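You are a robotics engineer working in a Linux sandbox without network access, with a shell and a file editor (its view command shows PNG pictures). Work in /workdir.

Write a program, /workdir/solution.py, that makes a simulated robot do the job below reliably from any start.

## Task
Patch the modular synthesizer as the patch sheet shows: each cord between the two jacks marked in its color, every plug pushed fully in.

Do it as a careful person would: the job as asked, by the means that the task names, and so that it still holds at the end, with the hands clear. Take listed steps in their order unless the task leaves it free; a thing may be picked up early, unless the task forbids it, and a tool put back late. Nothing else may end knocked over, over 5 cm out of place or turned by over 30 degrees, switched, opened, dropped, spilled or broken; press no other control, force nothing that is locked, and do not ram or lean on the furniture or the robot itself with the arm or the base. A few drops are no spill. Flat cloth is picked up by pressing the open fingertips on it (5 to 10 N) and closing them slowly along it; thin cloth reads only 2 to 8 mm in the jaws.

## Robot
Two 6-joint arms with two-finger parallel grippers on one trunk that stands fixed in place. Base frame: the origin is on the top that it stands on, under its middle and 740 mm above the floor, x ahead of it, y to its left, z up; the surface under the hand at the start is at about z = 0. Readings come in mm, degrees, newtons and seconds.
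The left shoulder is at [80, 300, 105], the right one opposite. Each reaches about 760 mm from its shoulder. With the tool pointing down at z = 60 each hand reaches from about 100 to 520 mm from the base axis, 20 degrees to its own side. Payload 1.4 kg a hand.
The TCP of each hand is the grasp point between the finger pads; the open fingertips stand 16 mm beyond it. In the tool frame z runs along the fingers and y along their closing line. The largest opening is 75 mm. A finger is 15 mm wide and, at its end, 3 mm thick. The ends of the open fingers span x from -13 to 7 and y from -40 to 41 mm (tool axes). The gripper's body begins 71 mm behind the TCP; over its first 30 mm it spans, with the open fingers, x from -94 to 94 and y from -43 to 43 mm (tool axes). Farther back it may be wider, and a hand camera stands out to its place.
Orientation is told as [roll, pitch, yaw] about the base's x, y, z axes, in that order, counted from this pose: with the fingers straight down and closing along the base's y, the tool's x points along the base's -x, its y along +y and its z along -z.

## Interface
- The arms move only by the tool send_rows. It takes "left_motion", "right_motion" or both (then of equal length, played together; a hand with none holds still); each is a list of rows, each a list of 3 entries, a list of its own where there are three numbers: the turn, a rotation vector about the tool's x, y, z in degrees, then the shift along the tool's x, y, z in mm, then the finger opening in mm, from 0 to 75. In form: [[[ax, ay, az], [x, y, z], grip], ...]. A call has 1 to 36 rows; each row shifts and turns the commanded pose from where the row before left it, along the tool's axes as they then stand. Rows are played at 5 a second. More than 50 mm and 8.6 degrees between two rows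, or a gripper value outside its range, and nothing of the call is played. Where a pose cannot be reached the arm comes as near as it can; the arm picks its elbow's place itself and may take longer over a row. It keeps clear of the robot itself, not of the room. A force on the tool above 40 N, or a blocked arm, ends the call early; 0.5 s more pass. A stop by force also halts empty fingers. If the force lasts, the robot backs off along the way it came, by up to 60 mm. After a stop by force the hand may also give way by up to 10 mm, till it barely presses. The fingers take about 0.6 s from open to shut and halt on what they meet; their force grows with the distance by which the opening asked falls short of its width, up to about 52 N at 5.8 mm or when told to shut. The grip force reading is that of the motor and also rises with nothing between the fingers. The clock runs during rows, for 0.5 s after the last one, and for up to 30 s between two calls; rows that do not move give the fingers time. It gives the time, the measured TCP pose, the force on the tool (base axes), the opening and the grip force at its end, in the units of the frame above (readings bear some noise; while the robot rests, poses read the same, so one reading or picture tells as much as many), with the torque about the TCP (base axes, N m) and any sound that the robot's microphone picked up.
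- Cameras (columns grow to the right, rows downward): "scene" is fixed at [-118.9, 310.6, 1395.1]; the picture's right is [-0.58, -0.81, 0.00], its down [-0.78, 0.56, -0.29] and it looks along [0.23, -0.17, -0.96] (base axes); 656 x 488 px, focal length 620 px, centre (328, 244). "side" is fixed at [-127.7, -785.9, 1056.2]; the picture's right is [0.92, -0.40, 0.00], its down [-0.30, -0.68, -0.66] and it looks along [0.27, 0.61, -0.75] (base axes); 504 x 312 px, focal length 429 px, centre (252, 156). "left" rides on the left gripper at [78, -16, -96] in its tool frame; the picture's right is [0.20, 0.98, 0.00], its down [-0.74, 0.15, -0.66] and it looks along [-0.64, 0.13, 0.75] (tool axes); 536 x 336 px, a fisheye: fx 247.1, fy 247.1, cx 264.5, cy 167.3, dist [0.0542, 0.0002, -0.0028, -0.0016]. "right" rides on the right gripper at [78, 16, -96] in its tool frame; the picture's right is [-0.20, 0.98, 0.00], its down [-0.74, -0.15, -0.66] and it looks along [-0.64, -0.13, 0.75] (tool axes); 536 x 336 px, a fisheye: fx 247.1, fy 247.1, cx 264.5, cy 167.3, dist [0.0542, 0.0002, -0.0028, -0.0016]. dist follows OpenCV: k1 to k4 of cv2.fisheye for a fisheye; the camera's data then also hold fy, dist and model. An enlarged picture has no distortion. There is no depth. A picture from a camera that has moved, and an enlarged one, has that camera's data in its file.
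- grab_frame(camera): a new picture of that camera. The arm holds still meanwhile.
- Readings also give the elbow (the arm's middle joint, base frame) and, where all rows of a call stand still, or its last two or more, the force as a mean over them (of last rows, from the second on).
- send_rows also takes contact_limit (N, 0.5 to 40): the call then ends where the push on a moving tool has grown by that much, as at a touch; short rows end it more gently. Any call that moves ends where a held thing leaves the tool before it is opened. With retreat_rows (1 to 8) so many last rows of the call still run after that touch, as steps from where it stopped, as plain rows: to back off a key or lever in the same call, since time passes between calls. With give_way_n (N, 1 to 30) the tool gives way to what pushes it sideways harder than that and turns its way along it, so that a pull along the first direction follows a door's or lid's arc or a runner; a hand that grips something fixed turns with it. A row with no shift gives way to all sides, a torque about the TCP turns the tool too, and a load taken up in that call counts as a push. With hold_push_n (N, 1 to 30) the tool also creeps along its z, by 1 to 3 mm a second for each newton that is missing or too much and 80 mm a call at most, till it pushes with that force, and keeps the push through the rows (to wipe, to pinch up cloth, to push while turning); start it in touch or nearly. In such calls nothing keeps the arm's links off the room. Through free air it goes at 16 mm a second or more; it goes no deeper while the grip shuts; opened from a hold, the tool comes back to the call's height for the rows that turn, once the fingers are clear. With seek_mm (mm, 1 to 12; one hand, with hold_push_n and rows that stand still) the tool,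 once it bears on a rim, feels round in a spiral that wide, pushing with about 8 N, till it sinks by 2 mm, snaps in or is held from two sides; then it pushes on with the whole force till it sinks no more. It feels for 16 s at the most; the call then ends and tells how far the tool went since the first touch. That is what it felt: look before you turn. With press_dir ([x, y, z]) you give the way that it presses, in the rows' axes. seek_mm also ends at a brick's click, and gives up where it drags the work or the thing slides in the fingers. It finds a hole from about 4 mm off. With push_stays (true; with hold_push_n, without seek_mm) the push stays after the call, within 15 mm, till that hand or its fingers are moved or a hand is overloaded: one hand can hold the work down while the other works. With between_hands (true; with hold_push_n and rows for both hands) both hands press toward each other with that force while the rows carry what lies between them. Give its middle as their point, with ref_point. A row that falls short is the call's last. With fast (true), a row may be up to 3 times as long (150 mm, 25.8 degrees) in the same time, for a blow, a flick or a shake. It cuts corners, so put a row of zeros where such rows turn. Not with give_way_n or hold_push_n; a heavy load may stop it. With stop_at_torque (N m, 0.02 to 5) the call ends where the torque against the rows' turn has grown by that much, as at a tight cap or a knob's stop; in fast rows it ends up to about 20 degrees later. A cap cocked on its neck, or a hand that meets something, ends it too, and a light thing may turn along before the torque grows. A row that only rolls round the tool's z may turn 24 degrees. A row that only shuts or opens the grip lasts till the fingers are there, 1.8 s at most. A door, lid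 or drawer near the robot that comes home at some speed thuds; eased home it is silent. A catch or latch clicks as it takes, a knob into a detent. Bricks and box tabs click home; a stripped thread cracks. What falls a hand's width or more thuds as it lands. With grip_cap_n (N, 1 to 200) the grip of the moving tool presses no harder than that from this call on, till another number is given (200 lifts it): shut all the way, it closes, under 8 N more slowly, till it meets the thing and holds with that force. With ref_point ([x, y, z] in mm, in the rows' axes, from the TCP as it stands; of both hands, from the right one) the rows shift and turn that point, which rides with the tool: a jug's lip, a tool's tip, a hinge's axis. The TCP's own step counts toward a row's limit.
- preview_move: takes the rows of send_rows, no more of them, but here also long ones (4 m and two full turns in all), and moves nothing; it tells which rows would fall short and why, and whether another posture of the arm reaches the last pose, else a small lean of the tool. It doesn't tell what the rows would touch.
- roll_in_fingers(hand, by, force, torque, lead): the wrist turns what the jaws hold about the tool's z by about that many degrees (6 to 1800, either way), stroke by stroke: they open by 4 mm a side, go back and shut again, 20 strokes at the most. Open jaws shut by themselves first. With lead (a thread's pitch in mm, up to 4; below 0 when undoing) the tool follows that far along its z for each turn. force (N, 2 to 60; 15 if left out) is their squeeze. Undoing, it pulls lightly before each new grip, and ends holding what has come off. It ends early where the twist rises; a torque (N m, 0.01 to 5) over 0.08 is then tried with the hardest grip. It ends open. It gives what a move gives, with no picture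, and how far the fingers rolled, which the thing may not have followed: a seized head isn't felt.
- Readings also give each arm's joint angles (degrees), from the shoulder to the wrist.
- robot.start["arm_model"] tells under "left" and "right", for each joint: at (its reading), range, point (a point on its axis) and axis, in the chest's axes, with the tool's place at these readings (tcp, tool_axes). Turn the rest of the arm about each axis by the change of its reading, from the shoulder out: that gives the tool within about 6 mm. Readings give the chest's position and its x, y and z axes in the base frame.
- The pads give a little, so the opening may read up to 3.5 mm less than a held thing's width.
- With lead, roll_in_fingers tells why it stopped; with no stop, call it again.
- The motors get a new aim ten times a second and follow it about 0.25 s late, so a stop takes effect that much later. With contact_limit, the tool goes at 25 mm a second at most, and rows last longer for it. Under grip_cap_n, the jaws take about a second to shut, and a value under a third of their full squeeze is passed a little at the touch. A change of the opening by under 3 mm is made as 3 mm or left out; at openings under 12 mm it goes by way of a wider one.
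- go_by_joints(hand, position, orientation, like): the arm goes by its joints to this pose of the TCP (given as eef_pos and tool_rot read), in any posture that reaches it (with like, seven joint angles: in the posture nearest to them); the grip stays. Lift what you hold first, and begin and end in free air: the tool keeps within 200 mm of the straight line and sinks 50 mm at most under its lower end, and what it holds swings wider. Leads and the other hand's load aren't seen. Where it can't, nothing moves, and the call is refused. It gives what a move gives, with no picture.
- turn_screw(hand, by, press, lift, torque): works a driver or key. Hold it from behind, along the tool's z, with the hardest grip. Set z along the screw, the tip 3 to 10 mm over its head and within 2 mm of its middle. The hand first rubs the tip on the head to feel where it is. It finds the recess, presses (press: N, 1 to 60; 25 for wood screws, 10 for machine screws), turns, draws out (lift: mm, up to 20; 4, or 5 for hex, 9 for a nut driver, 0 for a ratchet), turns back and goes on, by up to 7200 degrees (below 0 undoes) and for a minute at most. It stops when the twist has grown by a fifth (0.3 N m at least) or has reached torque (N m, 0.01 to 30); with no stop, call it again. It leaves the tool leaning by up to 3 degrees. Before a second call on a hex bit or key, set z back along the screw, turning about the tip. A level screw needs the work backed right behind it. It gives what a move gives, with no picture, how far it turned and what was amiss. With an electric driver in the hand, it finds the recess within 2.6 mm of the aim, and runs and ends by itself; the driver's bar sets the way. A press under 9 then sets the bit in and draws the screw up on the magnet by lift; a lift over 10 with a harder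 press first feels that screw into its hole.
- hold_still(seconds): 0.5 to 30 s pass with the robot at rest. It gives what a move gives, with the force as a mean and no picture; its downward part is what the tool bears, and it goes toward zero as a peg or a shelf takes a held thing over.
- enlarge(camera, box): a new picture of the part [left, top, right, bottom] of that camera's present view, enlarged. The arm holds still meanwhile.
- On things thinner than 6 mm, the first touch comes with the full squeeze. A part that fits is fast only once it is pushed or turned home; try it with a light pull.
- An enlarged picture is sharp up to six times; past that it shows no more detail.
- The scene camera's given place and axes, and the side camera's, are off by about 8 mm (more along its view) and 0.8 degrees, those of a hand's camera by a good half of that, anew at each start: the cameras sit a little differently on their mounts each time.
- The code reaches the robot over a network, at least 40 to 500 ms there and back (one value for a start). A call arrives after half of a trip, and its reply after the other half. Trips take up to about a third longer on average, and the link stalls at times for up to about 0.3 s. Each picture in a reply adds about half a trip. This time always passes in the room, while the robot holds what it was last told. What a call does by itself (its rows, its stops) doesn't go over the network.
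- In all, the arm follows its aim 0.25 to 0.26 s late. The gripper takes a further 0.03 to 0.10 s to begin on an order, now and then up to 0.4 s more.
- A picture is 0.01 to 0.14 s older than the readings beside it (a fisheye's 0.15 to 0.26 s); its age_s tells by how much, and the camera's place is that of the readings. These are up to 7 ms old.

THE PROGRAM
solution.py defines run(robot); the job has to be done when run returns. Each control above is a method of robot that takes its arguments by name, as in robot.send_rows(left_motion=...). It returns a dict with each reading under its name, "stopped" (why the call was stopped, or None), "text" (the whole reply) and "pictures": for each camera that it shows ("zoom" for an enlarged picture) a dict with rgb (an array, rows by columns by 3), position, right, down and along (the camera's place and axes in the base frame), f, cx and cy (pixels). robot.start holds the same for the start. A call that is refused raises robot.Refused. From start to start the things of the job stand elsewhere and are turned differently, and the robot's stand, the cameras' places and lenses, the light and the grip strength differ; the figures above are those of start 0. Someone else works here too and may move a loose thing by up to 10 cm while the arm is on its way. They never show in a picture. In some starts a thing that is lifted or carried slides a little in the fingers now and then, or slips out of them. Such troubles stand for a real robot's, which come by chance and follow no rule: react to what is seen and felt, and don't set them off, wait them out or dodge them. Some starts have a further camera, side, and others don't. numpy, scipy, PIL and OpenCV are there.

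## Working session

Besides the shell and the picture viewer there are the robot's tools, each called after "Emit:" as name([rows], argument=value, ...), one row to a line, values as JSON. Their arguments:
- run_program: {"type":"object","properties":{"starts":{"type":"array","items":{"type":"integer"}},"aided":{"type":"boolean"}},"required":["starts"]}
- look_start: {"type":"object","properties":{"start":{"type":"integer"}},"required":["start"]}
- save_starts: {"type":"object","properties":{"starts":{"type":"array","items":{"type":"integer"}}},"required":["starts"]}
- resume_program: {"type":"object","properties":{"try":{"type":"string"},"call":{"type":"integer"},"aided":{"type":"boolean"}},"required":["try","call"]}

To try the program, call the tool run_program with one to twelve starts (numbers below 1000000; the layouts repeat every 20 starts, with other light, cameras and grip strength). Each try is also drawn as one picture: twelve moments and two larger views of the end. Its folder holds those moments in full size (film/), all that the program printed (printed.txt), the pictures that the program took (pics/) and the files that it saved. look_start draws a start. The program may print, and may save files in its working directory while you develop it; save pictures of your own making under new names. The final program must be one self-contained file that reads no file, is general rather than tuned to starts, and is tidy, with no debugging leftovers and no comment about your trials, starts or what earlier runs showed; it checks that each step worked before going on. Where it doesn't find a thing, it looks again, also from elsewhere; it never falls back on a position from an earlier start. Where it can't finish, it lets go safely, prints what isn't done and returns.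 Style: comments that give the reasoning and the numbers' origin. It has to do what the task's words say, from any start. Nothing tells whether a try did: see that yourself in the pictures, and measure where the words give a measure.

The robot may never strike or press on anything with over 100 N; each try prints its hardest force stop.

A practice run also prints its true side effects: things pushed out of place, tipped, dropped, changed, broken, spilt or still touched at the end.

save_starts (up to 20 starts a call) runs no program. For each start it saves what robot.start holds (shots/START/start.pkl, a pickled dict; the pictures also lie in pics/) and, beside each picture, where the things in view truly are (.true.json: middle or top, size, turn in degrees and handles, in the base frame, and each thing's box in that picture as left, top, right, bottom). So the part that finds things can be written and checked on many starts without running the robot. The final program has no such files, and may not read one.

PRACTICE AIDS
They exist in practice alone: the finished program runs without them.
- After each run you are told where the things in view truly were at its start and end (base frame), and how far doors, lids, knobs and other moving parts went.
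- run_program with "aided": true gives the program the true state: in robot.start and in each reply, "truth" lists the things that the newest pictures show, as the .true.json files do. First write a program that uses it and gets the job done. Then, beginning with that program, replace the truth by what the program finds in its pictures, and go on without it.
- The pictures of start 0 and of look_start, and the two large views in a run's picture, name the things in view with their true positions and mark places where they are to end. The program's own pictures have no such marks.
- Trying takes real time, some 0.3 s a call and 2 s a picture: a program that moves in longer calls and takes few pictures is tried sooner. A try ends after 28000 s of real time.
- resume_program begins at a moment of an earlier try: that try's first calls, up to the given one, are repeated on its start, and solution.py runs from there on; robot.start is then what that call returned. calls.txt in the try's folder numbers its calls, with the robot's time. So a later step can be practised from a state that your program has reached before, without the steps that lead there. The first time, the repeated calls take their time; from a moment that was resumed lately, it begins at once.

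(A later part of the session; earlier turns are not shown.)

```bash
cd /workdir; cat m/e_arm.py
```

```text
# ------------------------------------------------------------------------------------- the arms

JOINTS = [0, 1, 3, 4, 5, 6]  # the third of the seven readings is a dummy
# N m per radian, from the force readings against the lag behind the command.
STIFFNESS = np.array([80.0, 80, 80, 10, 10, 10])


class Chain:
    """An arm's joints as its readings have them."""

    SQUARE = np.array([0.0, 0, 90, 0, 90, 0])

    def __init__(self, start, side):
        model, chest = start['arm_model'][side], np.array(start['chest position'])
        self.home, self.range = np.array(model['at'])[JOINTS], np.array(model['range'])[JOINTS]
        self.range[2, 0] = 28  # the elbow is straight at 14 degrees; nearer, it loses control
        self.points = np.array(model['point'])[JOINTS] + chest
        self.axes = unit(np.array(model['axis'])[JOINTS])
        self.tcp = np.array(model['tcp']) + chest
        self.tool = Rotation.from_matrix(np.array(model['tool_axes']).T).as_matrix()
        # The links, taken in the posture with the upper arm upright and all the rest level.
        tcp, self.level_tool, points, axes = self.forward(self.SQUARE)
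        wrist = np.r_[points[4, :2], points[5, 2]]  # where the last two axes meet
        self.to_wrist = (wrist - tcp) @ self.level_tool
        self.links = np.diff(np.vstack([points[:4], wrist]), axis=0) @ [1, 0, 1j]
        self.senses = np.round(axes[range(6), [2, 1, 1, 1, 2, 0]])

    def forward(self, q):
        """The tool's place and axes, and each joint's place and axis."""
        R, t, points, axes = np.eye(3), np.zeros(3), [], []
        for axis, point, angle in zip(self.axes, self.points, q - self.home):
            points.append(R @ point + t)
            axes.append(R @ axis)
            R = R @ turn(axis * angle)
            t = points[-1] - R @ point
        return R @ self.tcp + t, R @ self.tool, np.array(points), np.array(axes)

    def inverse(self, p, R):
        """Joint angles for a pose, with the elbow up; the joints' ranges are not heeded."""
        wrist = p + R @ self.to_wrist - self.points[0]
        swing = azimuth_of(wrist)
        pitch, side, roll = Rotation.from_matrix(
            turn(-swing * UP) @ R @ self.level_tool.T).as_euler('YZX', True)
        # In the arm's upright plane, points are complex numbers: ahead and up.
        foot, upper, fore, last = self.links
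        span = norm(wrist[:2]) + 1j * wrist[2] - foot - last * np.exp(-1j * np.radians(pitch))
        cosine = (abs(span) ** 2 + abs(upper) ** 2 - abs(fore) ** 2) / (2 * abs(span * upper))
        elbow = abs(upper) * span / abs(span) * np.exp(1j * np.arccos(np.clip(cosine, -1, 1)))
        first, second = np.angle([upper / elbow, fore / (span - elbow)], deg=True)
        q = self.SQUARE + self.senses * [swing, first, second - first, wrapped(pitch - second),
                                         side, roll]
        P, Q, points, axes = self.forward(q)  # one step more for the model's rounded figures
        J = np.vstack([np.cross(axes, P - points).T, 200 * axes.T])
        error = np.r_[p - P, 200 * cv2.Rodrigues(R @ Q.T)[0].ravel()]
        return q + np.degrees(np.linalg.solve(J.T @ J + np.eye(6), J.T @ error)).clip(-1, 1)

    def weight(self, q):
        """Roughly the torque (N m) with which each joint bears the links beyond it."""
        P, R, points, axes = self.forward(q)
        middles = np.array([points[1:3].mean(0), points[2:4].mean(0), points[4], points[5],
                            P - R @ [46, 0, 95]])
        kilos = np.triu(np.tile([1.3, 1.0, 0.5, 0.4, 0.7], (6, 1)), -1)
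        levers = np.cross(axes[:, None], points[:, None] - middles)[..., 2]
        return 9.8e-3 * (kilos * levers).sum(1)


class Hand:
    """An arm that knows where its tool truly is, and moves it there in spite of friction.

    Its errors are a vector that is fitted to where the hand camera finds itself over the panel.
    """

    # Each joint's offset, sag (per N m) and backlash; the camera's shift and turn on its mount;
    # the base's shift and tilt in the world. Means and spreads are from fits to many views.
    OFFSET, SAG, BACKLASH = slice(0, 6), slice(6, 12), slice(12, 18)
    MOUNT_SHIFT, MOUNT_TURN = slice(18, 21), slice(21, 24)
    BASE_SHIFT, BASE_TILT = slice(24, 27), slice(27, 29)
    MEAN = np.r_[np.zeros(6), 0, .06, .06, .3, .35, 0, -.15, -.07, -.03, -.03, -.07, -.04,
                 np.zeros(11)]
    SPREAD = np.r_[1, 1, 1, 2.5, 2, 3, .001, .04, .08, .15, .2, .001, [.04] * 6,
                   3, 3, 7, .4, .4, .4, 12, 12, 8, .25, .25]

    def __init__(self, robot, side):
        self.robot, self.side, self.chain = robot, side, Chain(robot.start, side)
        self.errors, self.heard = self.MEAN.copy(), ''
        self.sightings, self.trusted = [], 0  # of the panel, and how many are sure to be right
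        self.q, self.way = self.chain.home, np.zeros(6)  # way: where each joint is in its backlash
        # How far the command has to lead each joint to move it, upward and downward.
        self.friction = np.outer([1, -1], [.35, .9, .8, .7, .65, .6])
        self._read(robot.start)
        self.lens = View(robot.start['pictures'][side])
        self.mount_p, self.mount_R = (self.lens.p - self.p) @ self.R, self.R.T @ self.lens.R
        self.opening = min(self.width, 75.0)
        self.anchor()

    def _read(self, reply):
        def reading(name):
            return np.array(reply[f'{self.side}_{name}'], float)

        self.reply, self.width = reply, float(reading('gripper_width'))
        self.p, self.force = reading('eef_pos'), reading('contact_force')
        self.heard += ' '.join(re.findall('heard:(.*)', reply['text']))
        self.R = Rotation.from_euler('xyz', reading('tool_rot'), True).as_matrix() @ TOOL_DOWN
        q = self.chain.inverse(self.p, self.R)  # finer than the joint angles are told
        self.way = np.clip(self.way + (q - self.q) / 0.15, -1, 1)
        self.q = q

    def anchor(self):
        """Make the commanded pose, from which the rows count, a known one: the present."""
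        self.aim_q, self.aim = self.q, (self.p, self.R)
        angles = Rotation.from_matrix(self.R @ TOOL_DOWN).as_euler('xyz', True)
        try:
            self._read(self.robot.go_by_joints(
                hand=self.side, position=self.p.tolist(), orientation=angles.tolist(),
                like=np.insert(self.q, 2, 0).tolist()))
            self.anchored = True
        except self.robot.Refused:  # as where a joint has been pushed past the end of its range
            self.anchored = False

    def back_out(self):
        """Lift the hand and turn its fingers down, row by row, until it can be anchored again."""
        for _ in range(10):
            if not self.anchored:
                spin = np.cross(self.R[:, 2], -UP) @ self.R
                row = [(8 * spin / max(norm(spin), 0.14)).tolist(), (25 * UP @ self.R).tolist(),
                       self.opening]
                self._read(self.robot.send_rows(**{f'{self.side}_motion': [row]}))
                self.anchor()

    # ---- where the tool and the camera truly are

    def _true(self, q, way, weight, errors):
        q = q + errors[self.OFFSET] + errors[self.SAG] * weight + errors[self.BACKLASH] * way
        p, R = self.chain.forward(q)[:2]
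        tilt, foot = turn(np.r_[errors[self.BASE_TILT], 0]), self.chain.points[0]
        return tilt @ (p - foot) + foot + errors[self.BASE_SHIFT], tilt @ R

    def _eye(self, p, R, errors):
        return (p + R @ (self.mount_p + self.mount_R @ errors[self.MOUNT_SHIFT]),
                R @ self.mount_R @ turn(errors[self.MOUNT_TURN]))

    def pose(self, q=None):
        """The tool's true pose, now or at other joint readings."""
        q = self.q if q is None else q
        return self._true(q, self.way, self.chain.weight(q), self.errors)

    def _placed(self, picture):
        view = View(picture)
        p, R = self._eye(*self.pose(), self.errors)
        return view.placed(p, R @ (self.R @ self.mount_R).T @ view.R)

    def eye_at(self, p, R):
        """The hand camera as it will stand with the tool at this pose."""
        return self.lens.placed(*self._eye(p, R, self.errors))

    def look(self):
        return self._placed(self.robot.grab_frame(camera=self.side)['pictures'][self.side])

    def look_at(self, point, radius):
        """An enlarged view of so many mm round a point."""
        box = self.eye_at(*self.pose()).box_round(point, radius, True)
        return self._placed(self.robot.enlarge(camera=self.side, box=box)['pictures']['zoom'])

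    def take_bearings(self, panel):
        """Find the camera's place from the panel and learn from it; False if it wasn't seen."""
        view = self.look()
        found = len(self.sightings) >= 3 and panel.locate(view, False) or panel.locate(view, True)
        # Once the arm is known, a surprise of a centimetre means that labels were mistaken.
        if not found or len(self.sightings) >= 6 and norm(found.p - view.p) > 10:
            return False
        self.sightings.append((self.q, self.way, self.chain.weight(self.q), found.p, found.R))

        def misfit(z):
            errors, rows = self.MEAN + z * self.SPREAD, []
            for q, way, weight, p, R in self.sightings:
                P, Q = self._eye(*self._true(q, way, weight, errors), errors)
                rows.append(np.r_[(P - p) / 0.4, cv2.Rodrigues(Q @ R.T)[0].ravel() / 0.002])
            rows[-1] = 4 * rows[-1]  # the next move is made here, so this view has to fit best
            return np.concatenate([z] + rows)

        z = least_squares(misfit, (self.errors - self.MEAN) / self.SPREAD, max_nfev=4).x
        self.errors = self.MEAN + z * self.SPREAD
        return True

    def joints_for(self, p, R, margin=2.0):
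        """Joint readings that put the tool truly at this pose."""
        tilt, foot = turn(np.r_[self.errors[self.BASE_TILT], 0]), self.chain.points[0]
        q = self.chain.inverse((p - foot - self.errors[self.BASE_SHIFT]) @ tilt + foot, tilt.T @ R)
        q = q - self.errors[self.OFFSET]
        q = q - self.errors[self.SAG] * self.chain.weight(q)
        if self.room(q) < margin:
            raise Unreachable('out of reach')
        return q

    def room(self, q):
        """Degrees left to the nearest end of a joint's range."""
        return np.minimum(q - self.chain.range[:, 0], self.chain.range[:, 1] - q).min()

    def meets_itself(self, q):
        """Whether the robot would hold back from this joint command to keep clear of itself."""
        over = np.r_[q[0], 30, 80, 60, q[4:]]  # an open posture from which to come down
        rows, (p, R) = [], self.aim
        for stop in [*np.linspace(self.aim_q, over, 6)[1:], q]:
            P, Q = self.chain.forward(stop)[:2]
            rows.append([turn_vector(R.T @ Q).tolist(), ((P - p) @ R).tolist(), 26])
            p, R = P, Q
        text = self.robot.preview_move(**{f'{self.side}_motion': rows})['text']
        return f'row {len(rows)}' in text

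    # ---- moving

    def rows_to(self, path):
        """Rows through these joint commands, each within 40 mm and 8 degrees."""
        rows, (p, R) = [], self.aim
        for q in path:
            P, Q = self.chain.forward(np.clip(q, *(self.chain.range + [0.7, -0.7]).T))[:2]
            spin = turn_vector(R.T @ Q)
            n = int(max(norm(P - p) / 40, norm(spin) / 8)) + 1
            rows += [[(spin / n).tolist(), ((P - p) @ R @ turn(spin * k / n) / n).tolist(),
                      self.opening] for k in range(n)]
            p, R = P, Q
        return rows, (p, R)

    def command(self, path=(), opening=None, rest=2, **options):
        """Send joint commands as they are, then rest for some rows."""
        if opening is not None:
            self.opening = float(opening)
        rows, aim = self.rows_to(path)
        rows += [[[0, 0, 0], [0, 0, 0], self.opening]] * rest
        for k in range(0, len(rows), 36):
            reply = self.robot.send_rows(**{f'{self.side}_motion': rows[k:k + 36]}, **options)
            self._read(reply)
            if reply['stopped'] or re.search('short|commanded pose', reply['text']):
                self.anchor()
                raise Trouble(f"the {self.side} arm stopped ({reply['stopped'] or 'fell short'})")
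        self.aim = aim
        if len(path):
            self.aim_q = path[-1]

    def has_heard(self, sound):
        """Whether this sound came since it was last asked for."""
        heard, self.heard = sound in self.heard, self.heard.replace(sound, '')
        return heard

    def is_held_back(self):
        """Whether a joint lags more than friction explains: by about 3 N at the fingers."""
        return (np.abs(self.aim_q - self.q) > [3.5, 3.5, 3.5, 4, 4, 4]).any()

    def follow(self, path, free=True, push=None, **options):
        """Go through joint readings, with the command ahead by each joint's friction.

        With push (a point of the tool and a force), it is also ahead by what that force takes.
        """
        backlash = self.errors[self.BACKLASH]
        commands, last = [], self.q + backlash * self.way
        for q in path:
            way = np.sign(q - last) * (np.abs(q - last) > 0.04)
            lead = np.select([way > 0, way < 0], self.friction,
                             np.clip(self.aim_q - self.q, *self.friction[::-1]))
            commands.append(q + lead - backlash * np.where(way == 0, self.way, way))
            last = q
        if push:
            commands = [self.pushing(q, *push) for q in commands]
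        self.command(commands, **options)
        if free and not self.is_held_back():  # what is left of the lead is the friction here
            lag = np.clip(self.aim_q - self.q, -2.5, 2.5)
            self.friction = np.where([way > 0, way < 0], lag, self.friction)

    def swing(self, *stops, **options):
        """Go to joint readings one after another, all joints evenly."""
        path = [self.q]
        for q in stops:
            path += list(np.linspace(path[-1], q, int(np.abs(q - path[-1]).max() / 6) + 2)[1:])
        self.follow(path[1:], **options)

    def line_path(self, q, *poses, step=25):
        """Joint readings along straight lines from q through true poses."""
        path, (p, R) = [], self.pose(q)
        for P, Q in poses:
            spin = turn_vector(Q @ R.T)
            n = int(max(norm(P - p) / step, norm(spin) / 6)) + 1
            for t in np.arange(1, n + 1) / n:
                path.append(self.joints_for(p + t * (P - p), turn(t * spin) @ R, 1))
            p, R = P, Q
        return path

    def line(self, *poses, step=25, **options):
        self.follow(self.line_path(self.q, *poses, step=step), **options)

    def settle(self, p, R, within=0.7):
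        """Go to a pose in free air, and again while friction leaves the tool off it."""
        for _ in range(4):
            self.line((p, R))
            if norm((self.pose()[0] - p) * [1, 1, 0.4]) < within:
                return

    def pushing(self, q, point, force, twist=(0, 0, 0)):
        """The command that makes the tool, held at q, push and twist (N m) at a point of it."""
        p, R, points, axes = self.chain.forward(q)
        torque = np.cross(axes, p + R @ point - points) @ force / 1000 + axes @ twist
        return q + np.degrees(torque / STIFFNESS)
```

```bash
cd /workdir; cat m/f_plan.py; cat dbg.py
```

```text
# --------------------------------------------------------------------------------- the planning

PINCH = np.array([-3.0, 0, 9])  # where in the tool the pads hold a barrel that lies on the mat
HOLD = 49.0  # and how far from its tip; a little short of the middle, as it creeps outward later
DEEP_PINCH = np.array([-3.0, 0, 6])  # where they can hold one that stands in a jack
UPRIGHT = 67.0  # the angle from the tool's x to a plug that has been swung upright
SWING_LEAN = 90 - UPRIGHT  # so the tool leans this much while it holds a plug vertical
PARKED = np.array([-105.0, 10, 80, 75, 90, 0])  # outward, out of the fixed camera's way
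SLACK = 315.0  # of a cord's 370 mm, what is left to span while one end is carried over the case
HELD_LEVEL, HELD_UPRIGHT = (Plug('', PINCH, heading(0, angle)) for angle in (22, UPRIGHT))
FINGER_SHAPE = [  # z in the tool, the two edges' x, thickness
    (16, -6, 5, 3), (4, -17, 7, 5), (-10, -30, 9, 7), (-28, -50, 10, 13), (-46, -94, 10, 19)]


def tool_axes(azimuth, lean, roll=0.0):
    """The tool with its x (camera side) toward the azimuth, the fingers leaning that way."""
    x, z = heading(azimuth, lean), heading(azimuth, lean - 90)
    return turn(roll * heading(azimuth)) @ np.stack([x, np.cross(z, x), z], 1)


def angle_in_fingers(held):
    return np.degrees(np.arctan2(held.way[2], held.way[0]))


def gripper_points(hand, opening):
    """Points all over the gripper, in the tool: first 8 on the fingertips, last 8 on the camera."""
    shape = np.array(FINGER_SHAPE)
    levels = np.insert(shape.astype(float), range(1, len(shape)), (shape[:-1] + shape[1:]) / 2, 0)
    fingers = [[x, side * (opening / 2 + thick), z] for z, back, front, thick in levels
               for x in np.linspace(back, front, 4 if z > -10 else 7) for side in (-1, 1)]
    body = list(itertools.product(np.linspace(-96, 10, 7), (-43, 0, 43), (-65, -100)))
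    camera = hand.mount_p + [13, 0, -15] + list(itertools.product((-12, 12), repeat=3))
    return np.vstack([fingers, body, camera])


def shortfall(value, wanted):
    return max(wanted - value, 0.0)


def cord_needed(plug, point):
    """To span from a plug to a point, as seen from above."""
    return norm((plug.at(PLUG_END) - point)[:2])


@dataclass
class Choice:
    """One way to do a step: the poses that have to be reached, the first being the working one."""
    cost: float
    poses: list
    opening: float = 2 * BARREL_RADIUS
    aside: np.ndarray = None  # how far the hand stands off the plug's middle to clear a wall
    push_at: np.ndarray = None  # a point of the tool that pushes down in the second pose


def cost_of(choice):
    return np.inf if choice is None else choice.cost


class Planner:
    """Chooses how a hand takes, swings, inserts or lays down a plug among the things there are."""

    def __init__(self, panel, hands, sheet):
        self.panel, self.hands, self.sheet = panel, hands, sheet
        self.standing = {}  # jack: the plug in it, home or not
        self.loose, self.views = [], []

    def lying(self, colour):
        return [plug for plug in self.loose if plug.colour == colour]

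    def floor_under(self, points):
        on = self.panel.local(points)
        on_mat = to_box(on[..., :2], [MAT_FRONT, -MAT_HALF_WIDTH], [MAT_BACK, MAT_HALF_WIDTH]) < 0
        return MAT_TOP * on_mat

    def clearance(self, points, but=None):
        """The least distance of points from the synthesizer, the sheet and the standing plugs."""
        gaps = [self.panel.distance(points)]
        gaps += [to_segment(points, *plug.at([0, PLUG_END])) - BARREL_RADIUS
                 for jack, plug in self.standing.items() if jack != but]
        along, up = unit(self.sheet[0] - self.sheet[7]), unit(self.sheet[8] - self.sheet[0])
        on_sheet = (points - self.sheet[:8].mean(0)) @ np.array([along, up, np.cross(along, up)]).T
        gaps.append(to_box(on_sheet, [-220, -130, -5], [220, 210, 5]))
        return np.min(gaps)

    def own_clearance(self, hand, q, opening):
        """The gripper's distance from its own upper arm, the arms' feet and the mast."""
        p, R, joints, _ = hand.chain.forward(q)
        points = p + gripper_points(hand, opening) @ R.T
        gaps = [to_segment(points, joints[1], joints[2]) - 35,
                to_segment(points, 0 * UP, 900 * UP) - 40]
        for foot in (other.chain.points[0] * [1, 1, 0] for other in self.hands):
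            gaps.append(to_segment(points, foot, foot + 105 * UP) - 50)
        return np.min(gaps)

    def cheapest(self, hand, choices):
        """The best choice within reach.

        It costs to be near a joint's end or the robot itself, or stretched out, where the arm's
        errors are least known.
        """
        best = None
        for choice in sorted(choices, key=lambda c: c.cost):
            if best and choice.cost >= best.cost:
                break
            try:
                joints = [hand.joints_for(*pose, 3) for pose in choice.poses]
            except Unreachable:
                continue
            choice.cost += shortfall(min(map(hand.room, joints)), 10)
            choice.cost += 0.3 * shortfall(joints[0][2], 60)
            if choice.push_at is not None:  # the command for a push lies far beyond the pose
                joints.append(hand.pushing(joints[1], choice.push_at, -28 * UP))
            gaps = [self.own_clearance(hand, q, choice.opening) for q in joints]
            choice.cost += 0.5 * shortfall(min(gaps), 45)
            if min(gaps) > 5 and choice.cost < cost_of(best):
                # The elbow is folded 3 degrees more, as friction's lead may do.
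                tightest = joints[np.argmin(gaps)] + [0, 0, 3, 0, 0, 0]
                if min(gaps) > 55 or not hand.meets_itself(tightest):
                    best = choice
        return best

    def viewpoints(self, hand):
        """Joints from which the hand camera sees much of the panel, each unlike those before."""
        foot, found = hand.chain.points[0], []
        for x, y, twist, lean in itertools.product((0, 35, 70), range(-140, 141, 35),
                                                   (-50, -25, 0, 25, 50), (0, -12, -24)):
            p = self.panel.world([x, y, 95])
            R = tool_axes(180 + 0.7 * azimuth_of(p - foot) + twist, lean)
            eye, marks = hand.eye_at(p, R), self.panel.world(Panel.MARKS)
            count = (eye.sees(marks, 35) & (norm(marks - eye.p) < 290)).sum()
            try:
                q = hand.joints_for(p, R, 10)
            except Unreachable:
                continue
            if count >= 18 and q[2] > 45 and self.own_clearance(hand, q, 30) > 55:
                found.append((count, q))
        left, chosen = [q for _, q in sorted(found, key=lambda pair: -pair[0])], []
        while left and len(chosen) < 10:
            chosen.append(left.pop(0))
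            # The last joint's errors turn the camera only a little, so its spread counts less.
            left.sort(key=lambda q: -norm((q - chosen) * [1, 1, 1, 1, 1, 0.4]).min())
        return chosen

    def _grip_at(self, hand, plug, R, opening, others):
        """The choice of having the pads on this plug's barrel; None if they hit something.

        Beside a wall the hand stands off the middle, so that one finger slides down the wall and
        wedges the plug away from it.
        """
        p = plug.at(HOLD) - R @ PINCH
        shape = gripper_points(hand, opening)
        points = p + shape @ R.T
        on_panel = self.panel.beside(plug.middle) < 0
        floor = PANEL_TOP + 1 if on_panel else self.floor_under(plug.middle)
        floor = min(floor, plug.middle[2] - BARREL_RADIUS + 1)  # if both are seen too low
        lift = max(floor - points[:8, 2].min(), 0)
        if lift > 5 or points[shape[:, 2] < -40, 2].min() + lift < floor + 12:
            return None
        p, points = p + lift * UP, points + lift * UP
        away = unit(R[:, 1] * [1, 1, 0])
        away *= np.sign(np.diff(self.panel.distance(plug.middle + np.outer([-1, 1], away))))
        for aside in (0,) if on_panel else (0, 3, 6, 9):
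            gap = self.clearance(points[points[:, 2] > floor + 6 * on_panel - 1] + aside * away)
            if gap > (0 if on_panel or aside == 9 else 3):
                break
        else:
            return None
        nudge = min([to_segment(points, *other.at([0, PLUG_END])).min() for other in others
                     if norm(other.middle - plug.middle) > 10], default=99) - BARREL_RADIUS
        cost = (2 * shortfall(gap, 10) + 3 * aside + shortfall(nudge, 4) + 2 * max(lift - 1.5, 0)
                + (28 - opening) / 2)
        p = p + aside * away
        return Choice(cost, [(p, R), (p + 25 * UP, R)], opening, aside * away)

    def grasp(self, hand, plug, backward=False):
        """How to take a plug: camera side toward its tip, or toward its cord if backward.

        The more the fingers lean toward the tip, the less the plug has to be swung. Beside a wall
        the hand is set askew, so that its body clears; the closing pads turn the plug into line.
        """
        steep = abs(plug.way[2]) > 0.9  # then it can be taken from any side
        liked = -SWING_LEAN if steep else 0 if backward else 24
        skews = range(0, 360, 20) if steep else (0, -15, 15)
        near_wall = not steep and self.panel.distance(plug.middle) <= 60
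        rolls = (0, -10, 10, -20, 20, -30, 30) if near_wall else (0,)
        choices = []
        for skew, lean, roll, opening in itertools.product(
                skews, (24, 16, 8, 0, -12, -24), rolls, (28, 22)):
            way = turn(skew * UP) @ plug.way
            R = tool_axes(azimuth_of(way) + 180 * backward, lean, roll)
            R = turn(np.degrees(np.cross(R[:, 1], -way * (R[:, 1] @ way)))) @ R
            choice = self._grip_at(hand, plug, R, opening, self.loose)
            if choice and (steep or opening - 14 > 0.6 * abs(skew)):
                choice.cost += 0.4 * abs(lean - liked) + 0.25 * abs(roll) + 2 * (skew != 0)
                choices.append(choice)
        return self.cheapest(hand, choices)

    def swing(self, hand, held, other_end):
        """Where to swing a plug upright: poses along the arc, then one clear of the wall.

        The tip goes down behind the back wall and stays there while the hand comes up over it.
        A plug that meets the wall too flat would jam there, so the tool leans more at first.
        """
        angle, reach, choices = angle_in_fingers(held), norm((held.at(0) - PINCH)[::2]), []
        for y, slant, lean in itertools.product(range(-168, 169, 21), (0, -10, 10, -20, 20),
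                                                (SWING_LEAN, 30, 37)):
            azimuth = azimuth_of(-self.panel.R[:, 0]) + slant
            tip, R = self.panel.world([BACK_WALL + 2, y, -25]), tool_axes(azimuth, -lean)
            first, poses = (tip - R @ held.at(0), R), []
            dip = np.degrees(np.arcsin(unit(R @ (PINCH - held.at(0)))[2]))
            # The tip should slide up the wall early, where friction then helps it turn, and down
            # at the end, which presses the plug deeper between the pads. The plug also creeps
            # back in them by about 5 mm, so the arc goes on past the vertical.
            for t, rise in ((0.3, 2), (0.62, 1), (1, -1)):
                R = tool_axes(azimuth, -lean + t * (lean - SWING_LEAN))
                pinch = tip + rise * UP - reach * heading(azimuth, -dip - t * (96 - dip))
                poses.append((pinch - R @ PINCH, R))
            points = first[0] + gripper_points(hand, 14) @ first[1].T
            # Cords arch about 50 mm over their plugs, and the camera should stay out of them.
            arches = [norm(points[-8:].mean(0) - self.panel.world(JACKS[jack] + [25, 0, 70]))
                      for jack in self.standing]
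            cost = (0.15 * abs(slant) + 0.1 * shortfall(min(arches, default=99), 90)
                    + 0.1 * shortfall(200, norm((tip - other_end)[:2]))
                    + 0.6 * shortfall(angle + lean, 52) + 0.05 * lean)
            if self.clearance(points) > 6:
                clear = poses[-1][0] - 16 * heading(azimuth) + 4 * UP, R
                choices.append(Choice(cost, [first, *poses, clear]))
        return self.cheapest(hand, choices)

    def insertion(self, hand, held, jack, opening=26, liked=0):
        """How to hold a plug vertical over a jack: poses with the tip at its mouth, in and over."""
        hole, choices = self.panel.world(JACKS[jack]), []
        for slant in range(-90, 91, 10):
            R = tool_axes(azimuth_of(-self.panel.R[:, 0]) + slant, angle_in_fingers(held) - 90)
            R = turn(np.degrees(np.cross(R @ held.way, -UP))) @ R
            poses = [(hole + height * UP - R @ held.at(0), R) for height in (0, -COLLAR, 18)]
            gap = self.clearance(poses[1][0] + gripper_points(hand, opening) @ R.T, jack)
            if gap > 1:
                choices.append(Choice(0.08 * abs(slant - liked) + shortfall(gap, 8), poses,
                                      push_at=held.at(0)))
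        return self.cheapest(hand, choices)

    def laying(self, hand, held, spot):
        """How to lay a held plug down as the spot shows, as nearly level as the tool allows."""
        angle = angle_in_fingers(held)
        backward = abs(angle) > 90
        lean = np.clip(wrapped(angle + 180 * backward), -25, 20)
        choices = []
        for ease, roll in itertools.product((0, 10), (0, -8, 8, -18, 18)):
            R = tool_axes(azimuth_of(spot.way) + 180 * backward, lean - ease, roll)
            droop = max(-(R @ held.way)[2] * MIDDLE + SHAFT_RADIUS - BARREL_RADIUS, 0)
            place = Plug(spot.colour, spot.middle + droop * UP, spot.way)
            choice = self._grip_at(hand, place, R, 26, [])
            if choice:
                choice.cost += 0.2 * abs(roll) + 0.3 * ease
                choices.append(choice)
        return self.cheapest(hand, choices)

    def spots(self, plug, end):
        """(cost, plug) for free places on the mat that the cord reaches from its other end."""
        places = [(x, side * y) for x in (10, 60, 110, 160) for y in range(240, 420, 20)
                  for side in (-1, 1)] + [(x, y) for x in (190, 205) for y in range(-240, 241, 30)]
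        others = [other for other in self.loose if norm(other.middle - plug.middle) > 1]
        cords = [np.max([tint_of(view, c) for c in COLOURS if c != plug.colour], 0)
                 for view in self.views]
        found = []
        for (x, y), slant in itertools.product(places, range(-120, 121, 20)):
            spot = Plug(plug.colour, self.panel.world([x, y, MAT_TOP + BARREL_RADIUS - PANEL_TOP]),
                        self.panel.R @ heading(180 + slant))
            line = spot.at(np.arange(0, PLUG_END + 25, 3))
            gap = min([to_segment(line, *other.at([0, PLUG_END])).min() for other in others],
                      default=99)
            if gap < 27 or self.panel.beside(line).min() < 10 or \
                    self.panel.local(line[:25])[:, 0].max() > MAT_BACK - 22:
                continue
            covered = max(((view.sample(image, line[None]) > 0.15) & view.sees(line)).sum()
                          for view, image in zip(self.views, cords))
            # A twist in its cord rolls a plug sideways by up to 25 mm.
            rolled = line[:25] + np.multiply.outer([-25, 25], np.cross(UP, spot.way))[:, None]
            span = cord_needed(spot, end)
            found.append((0.05 * span + 0.5 * shortfall(SLACK - 55, span) + 0.03 * abs(slant)
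                          + 4 * covered + shortfall(self.panel.beside(rolled).min(), 28), spot))
        return sorted(found, key=lambda pair: pair[0])

    def lookout(self, hand, point, slant=0, lean=0):
        """How to hold the camera so that it sees a point, clear of the fingers and the case.

        It is turned aside by about slant, and looks down 20 degrees less steeply than the fingers.
        """
        choices = []
        for aside, tip in itertools.product(range(-90, 91, 30), (10, 0, -15, -30)):
            R = self.panel.R @ tool_axes(180 + aside, tip)
            eye = point - 270 * R @ heading(180, 70)
            hidden = shortfall(self.panel.distance(np.linspace(point, eye, 40)).min(), 7)
            p = eye - R @ hand.mount_p
            if self.clearance(p + gripper_points(hand, 30) @ R.T) > 55:
                cost = 3 * hidden + 0.1 * abs(aside - slant) + 0.3 * abs(tip - lean)
                choices.append(Choice(cost, [(p, R)]))
        return self.cheapest(hand, choices)

# ---------------- development only
import pickle,time,os,functools,traceback
np.set_printoptions(precision=1,suppress=True,linewidth=200)
LOGF=open('log.txt','w'); J={}; T0=time.time()
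def log(*a):
    j=J.get('job'); t=max(h.reply['time'] for h in j.hands) if j else 0
    print('%4.0f'%t,*a,file=LOGF,flush=True)
def fp(p,loc=True):
    pan=J['job'].panel; m=pan.local(p.middle) if loc else p.middle; w=p.way@pan.R if loc else p.way
    if not loc: return '%s %.0f,%.0f a%.0f s%.2f'%(m.round().astype(int)[::2],m[1],wrapped(azimuth_of(w)),angle_in_fingers(p),p.score)
    return '%s%s az%.0f r%.0f'%(p.colour[0],m.round().astype(int),azimuth_of(w)%360,np.degrees(np.arcsin(w[2])))
N=[0]
def save(tag,im):
    N[0]+=1; cv2.imwrite('d%03d_%s.jpg'%(N[0],tag),im[...,::-1],[1,85]); return N[0]
def draw(v,ps):
    im=v.rgb.copy()
    for p in ps:
        for u in v.pixel(outline_points(v,p.middle[None],p.way[None])[0])[0]: cv2.circle(im,tuple(int(x*16) for x in np.clip(u,-99,999)),24 if len(ps)==1 else 10,(255,0,255),-1,cv2.LINE_AA,4)
    return im
def wrap(cls,name,pre=None,post=None):
    f=getattr(cls,name) if cls else globals()[name]
    def g(*a,**k):
        if pre: pre(*a,**k)
        r=f(*a,**k)
        if post: post(r,*a,**k)
        return r
    setattr(cls,name,g) if cls else globals().__setitem__(name,g)
def az(h): return '%.0f'%(azimuth_of(h.pose()[1][:,0]@J['job'].panel.R)%360)
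def hs(h): return '%s p%s f%s w%.1f'%(h.side[0],J['job'].panel.local(h.pose()[0]),h.force,h.width)
def keep(tag,**k):
    def plain(o):
        if isinstance(o,View): return dict(cls='View',**{a:(cv2.imencode('.jpg',b[...,::-1],[1,97])[1] if a=='rgb' else b) for a,b in o.__dict__.items() if a!='maps'})
        if isinstance(o,Plug): return dict(cls='Plug',**o.__dict__)
        if isinstance(o,Panel): return dict(cls='Panel',o=o.o,R=o.R)
        if isinstance(o,dict): return {a:plain(b) for a,b in o.items()}
        if isinstance(o,(list,tuple)): return [plain(b) for b in o]
        return o
    pickle.dump(plain(k),open('k%03d_%s.pkl'%(N[0],tag),'wb'))
class Spy:
    def __init__(s,r): s.r=r; s.truth={}
    def __getattr__(s,n):
        f=getattr(s.r,n)
        if n not in('send_rows','enlarge','go_by_joints','preview_move'): return f
        def g(**k):
            r=f(**k); J[n]=J.get(n,0)+1
            if n=='send_rows' and (r['stopped'] or re.search('short|command|back',r['text'])): log('TEXT',[l for l in r['text'].split('\n') if re.search('short|command|back|stop',l)])
            for x in re.findall('heard:(.*)',r['text']):
                if 'snap' not in x: log('   heard',x)
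            if r.get('truth'): J.setdefault('truth',[]).append(r['truth']); J['truth']=J['truth'][-4:]
            return r
        return g
_init=Job.__init__
def _i(s,robot): _init(s,Spy(robot)); J['job']=s
Job.__init__=_i
wrap(Job,'calibrate',post=lambda r,s,h:h.side=='right' and log('cal',[len(h.sightings) for h in s.hands],s.panel.o))
def _sv(r,s):
    n=save('survey',np.vstack([np.hstack([draw(v,s.plan.loose) for v in s.plan.views[k:k+2]]) for k in(0,2)]))
    keep('survey',views=s.plan.views,panel=s.panel,truth=J.get('truth'),standing=s.plan.standing,loose=s.plan.loose)
    c=s.next_colour(); log('SURVEY',n,'%d/%d'%(len(s.plan.loose),12-len(s.plan.standing)),*[fp(p)+' z%.0f'%p.score for p in s.plan.loose if p.colour==c],'real %.0f'%(time.time()-T0))
wrap(Job,'survey',post=_sv)
def _fit(r,views,guess,side,spread,widths,tries=600,**k):
    if tries>200 and norm(guess.middle)>60:
        n=save('fit',np.hstack([draw(v,[r]) for v in views])); keep('fit',views=views,guess=guess,fit=r)
        log('     fit',n,fp(r),'s%.2f'%r.score,[round(likeness(v,r)) for v in views])
wrap(None,'fit_plug',post=_fit)
def tilt(h,c):
    T=[t for t in (J.get('truth') or [[]])[-1] if t['name']==c+' patch plug' and norm(np.array(t['centre'])-h.pose()[0])<70]
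    return 'T%s/%.0f'%([round(t.get('tilt',-1)) for t in T],np.degrees(np.arccos(-(h.pose()[1]@J['job'].held.way)[2])))
_mh=Job.measure_held
def measure_held(s,h,*a):
    g=copy.copy(s.held); J['views']=None
    try: return _mh(s,h,*a)
    finally:
        r=s.held; views=[J['lah']]; n=save('fit',np.hstack([draw(v,[r]) for v in views])); keep('held',views=views,guess=g,fit=r)
        log('     held',n,fp(r,False),'w%.1f'%h.width,'a%.0f'%angle_in_fingers(g),tilt(h,r.colour) if len(a[0])>1 else '')
Job.measure_held=measure_held
wrap(Job,'look_at_held',post=lambda r,s,h:J.__setitem__('lah',r))
wrap(Job,'pick',pre=lambda s,h,p,b=False:log(' pick',h.side[0],'back' if b else ''),post=lambda r,s,h,p,b=False:log(' picked',hs(h)))
wrap(Job,'reach_standing',pre=lambda s,j,f,h=None:log(' reach',j))
wrap(Job,'pull_out',post=lambda h,s,*a:log('   took',h.side[0],fp(s.held,False),'az',az(h),'w%.1f'%h.width))
def _ln(r,h,*poses,**k):
    if k.get('push') and abs(k['push'][1][2])<1e-6:
        p,R=poses[-1]; t=unit(k['push'][1]); norm(t)>.5 and log('  %.1f>%.0f'%(norm(k['push'][1]),J['job'].panel.local(h.pose()[0]+h.pose()[1]@PINCH)[0]-BACK_WALL))
wrap(Hand,'line',post=_ln)
wrap(Job,'enter',pre=lambda s,h,j:log(' enter',j),post=lambda r,s,h,j:log('   in az',az(h)))
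_td=Job.touch_down
def td(h,p,R):
    r=_td(h,p,R); log('   t%.1f'%r); return r
Job.touch_down=staticmethod(td)
wrap(Hand,'command',post=lambda r,h,*a,**k:k.get('opening')==0 and k.get('rest')==7 and not 11<h.width<14.5 and log('   grip w=%.1f az'%h.width,az(h)))
_push=Job.push
def push(h,tip,f):
    n=J.get('send_rows'); J['F']=[]; r=_push(h,tip,f); p,R=h.pose(); log('   pushed',f[-1][0][-1],'n%d'%(J['send_rows']-n),'%.1f'%(PANEL_TOP-(p+R@tip)[2]),'snap' if r else '',*(['F'+','.join(J['F'])] if len(f)>1 else [])); return r
wrap(Hand,'command',post=lambda r,h,*a,**k:J.setdefault('F',[]).append('%.0f'%norm(h.force)))
wrap(Hand,'is_held_back',post=lambda r,h:np.abs(h.aim_q-h.q).max()>2.5 and log('   LAG' if r else '   lag','held' if J['job'].held else '',h.aim_q-h.q))
wrap(Hand,'anchor',post=lambda r,h:h.anchored or log('   ANCHOR REFUSED',h.q))
Job.push=staticmethod(push)
wrap(Job,'lay_down',pre=lambda s,h,p:log(' lay',h.side,fp(p)))
wrap(Job,'push_home',post=lambda r,s,h,j:log('   SEATED',j))
wrap(None,'drawn_back',post=lambda r,v,p:(log('   back',r,save('back',draw(v,[p]))),keep('back',views=[v],fit=p,r=r)))
def _si(r,s,view,c):
    if view.p[2]<900: log('  close',save('search',draw(view,[p for p in r if p.score>-6])),*[fp(p)+' z%.0f'%p.score for p in r if p.score>-6]); keep('search',views=[view],panel=s.panel,truth=J.get('truth'),colour=c)
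wrap(Job,'sightings',post=_si)
wrap(Job,'forget',pre=lambda s,j:s.held is None and log('  GONE',j))
wrap(Job,'panel_has_moved',post=lambda r,s:r and log('  PANEL MOVED',s.panel.o))
Missed.__init__=lambda s,m:(Exception.__init__(s,m),log('   missed:',m))[0]
wrap(Hand,'take_bearings',post=lambda r,s,p:r or log('   no bearings'))
wrap(Hand,'settle',post=lambda r,s,p,R,w=0.7:w<=1 and log('   settle',s.pose()[0]-p))
wrap(Job,'inspect',pre=lambda s,j:log(' inspect',j))
wrap(Job,'draw_out',pre=lambda s,c:log(' DRAW OUT',c))
_print=print
def print(*a,**k):
    if 'file' in k: _print(*a,**k)
    else:
        s=J['job']; log('!!',*a,save('trouble',s.scene_at(s.panel.world([60,0,0]),230).rgb))
def run(robot):
    try: s=Job(robot); VARIANT(s); s.work(); s.leave()
    except Exception: log('CRASH',traceback.format_exc().replace('\n',' // ')[-500:])
    s=J['job']; save('end',s.scene_at(s.panel.world([60,0,0]),200).rgb); log('END seated',len(s.seated),'previews',J.get('preview_move'),'real %.0f'%(time.time()-T0))
```

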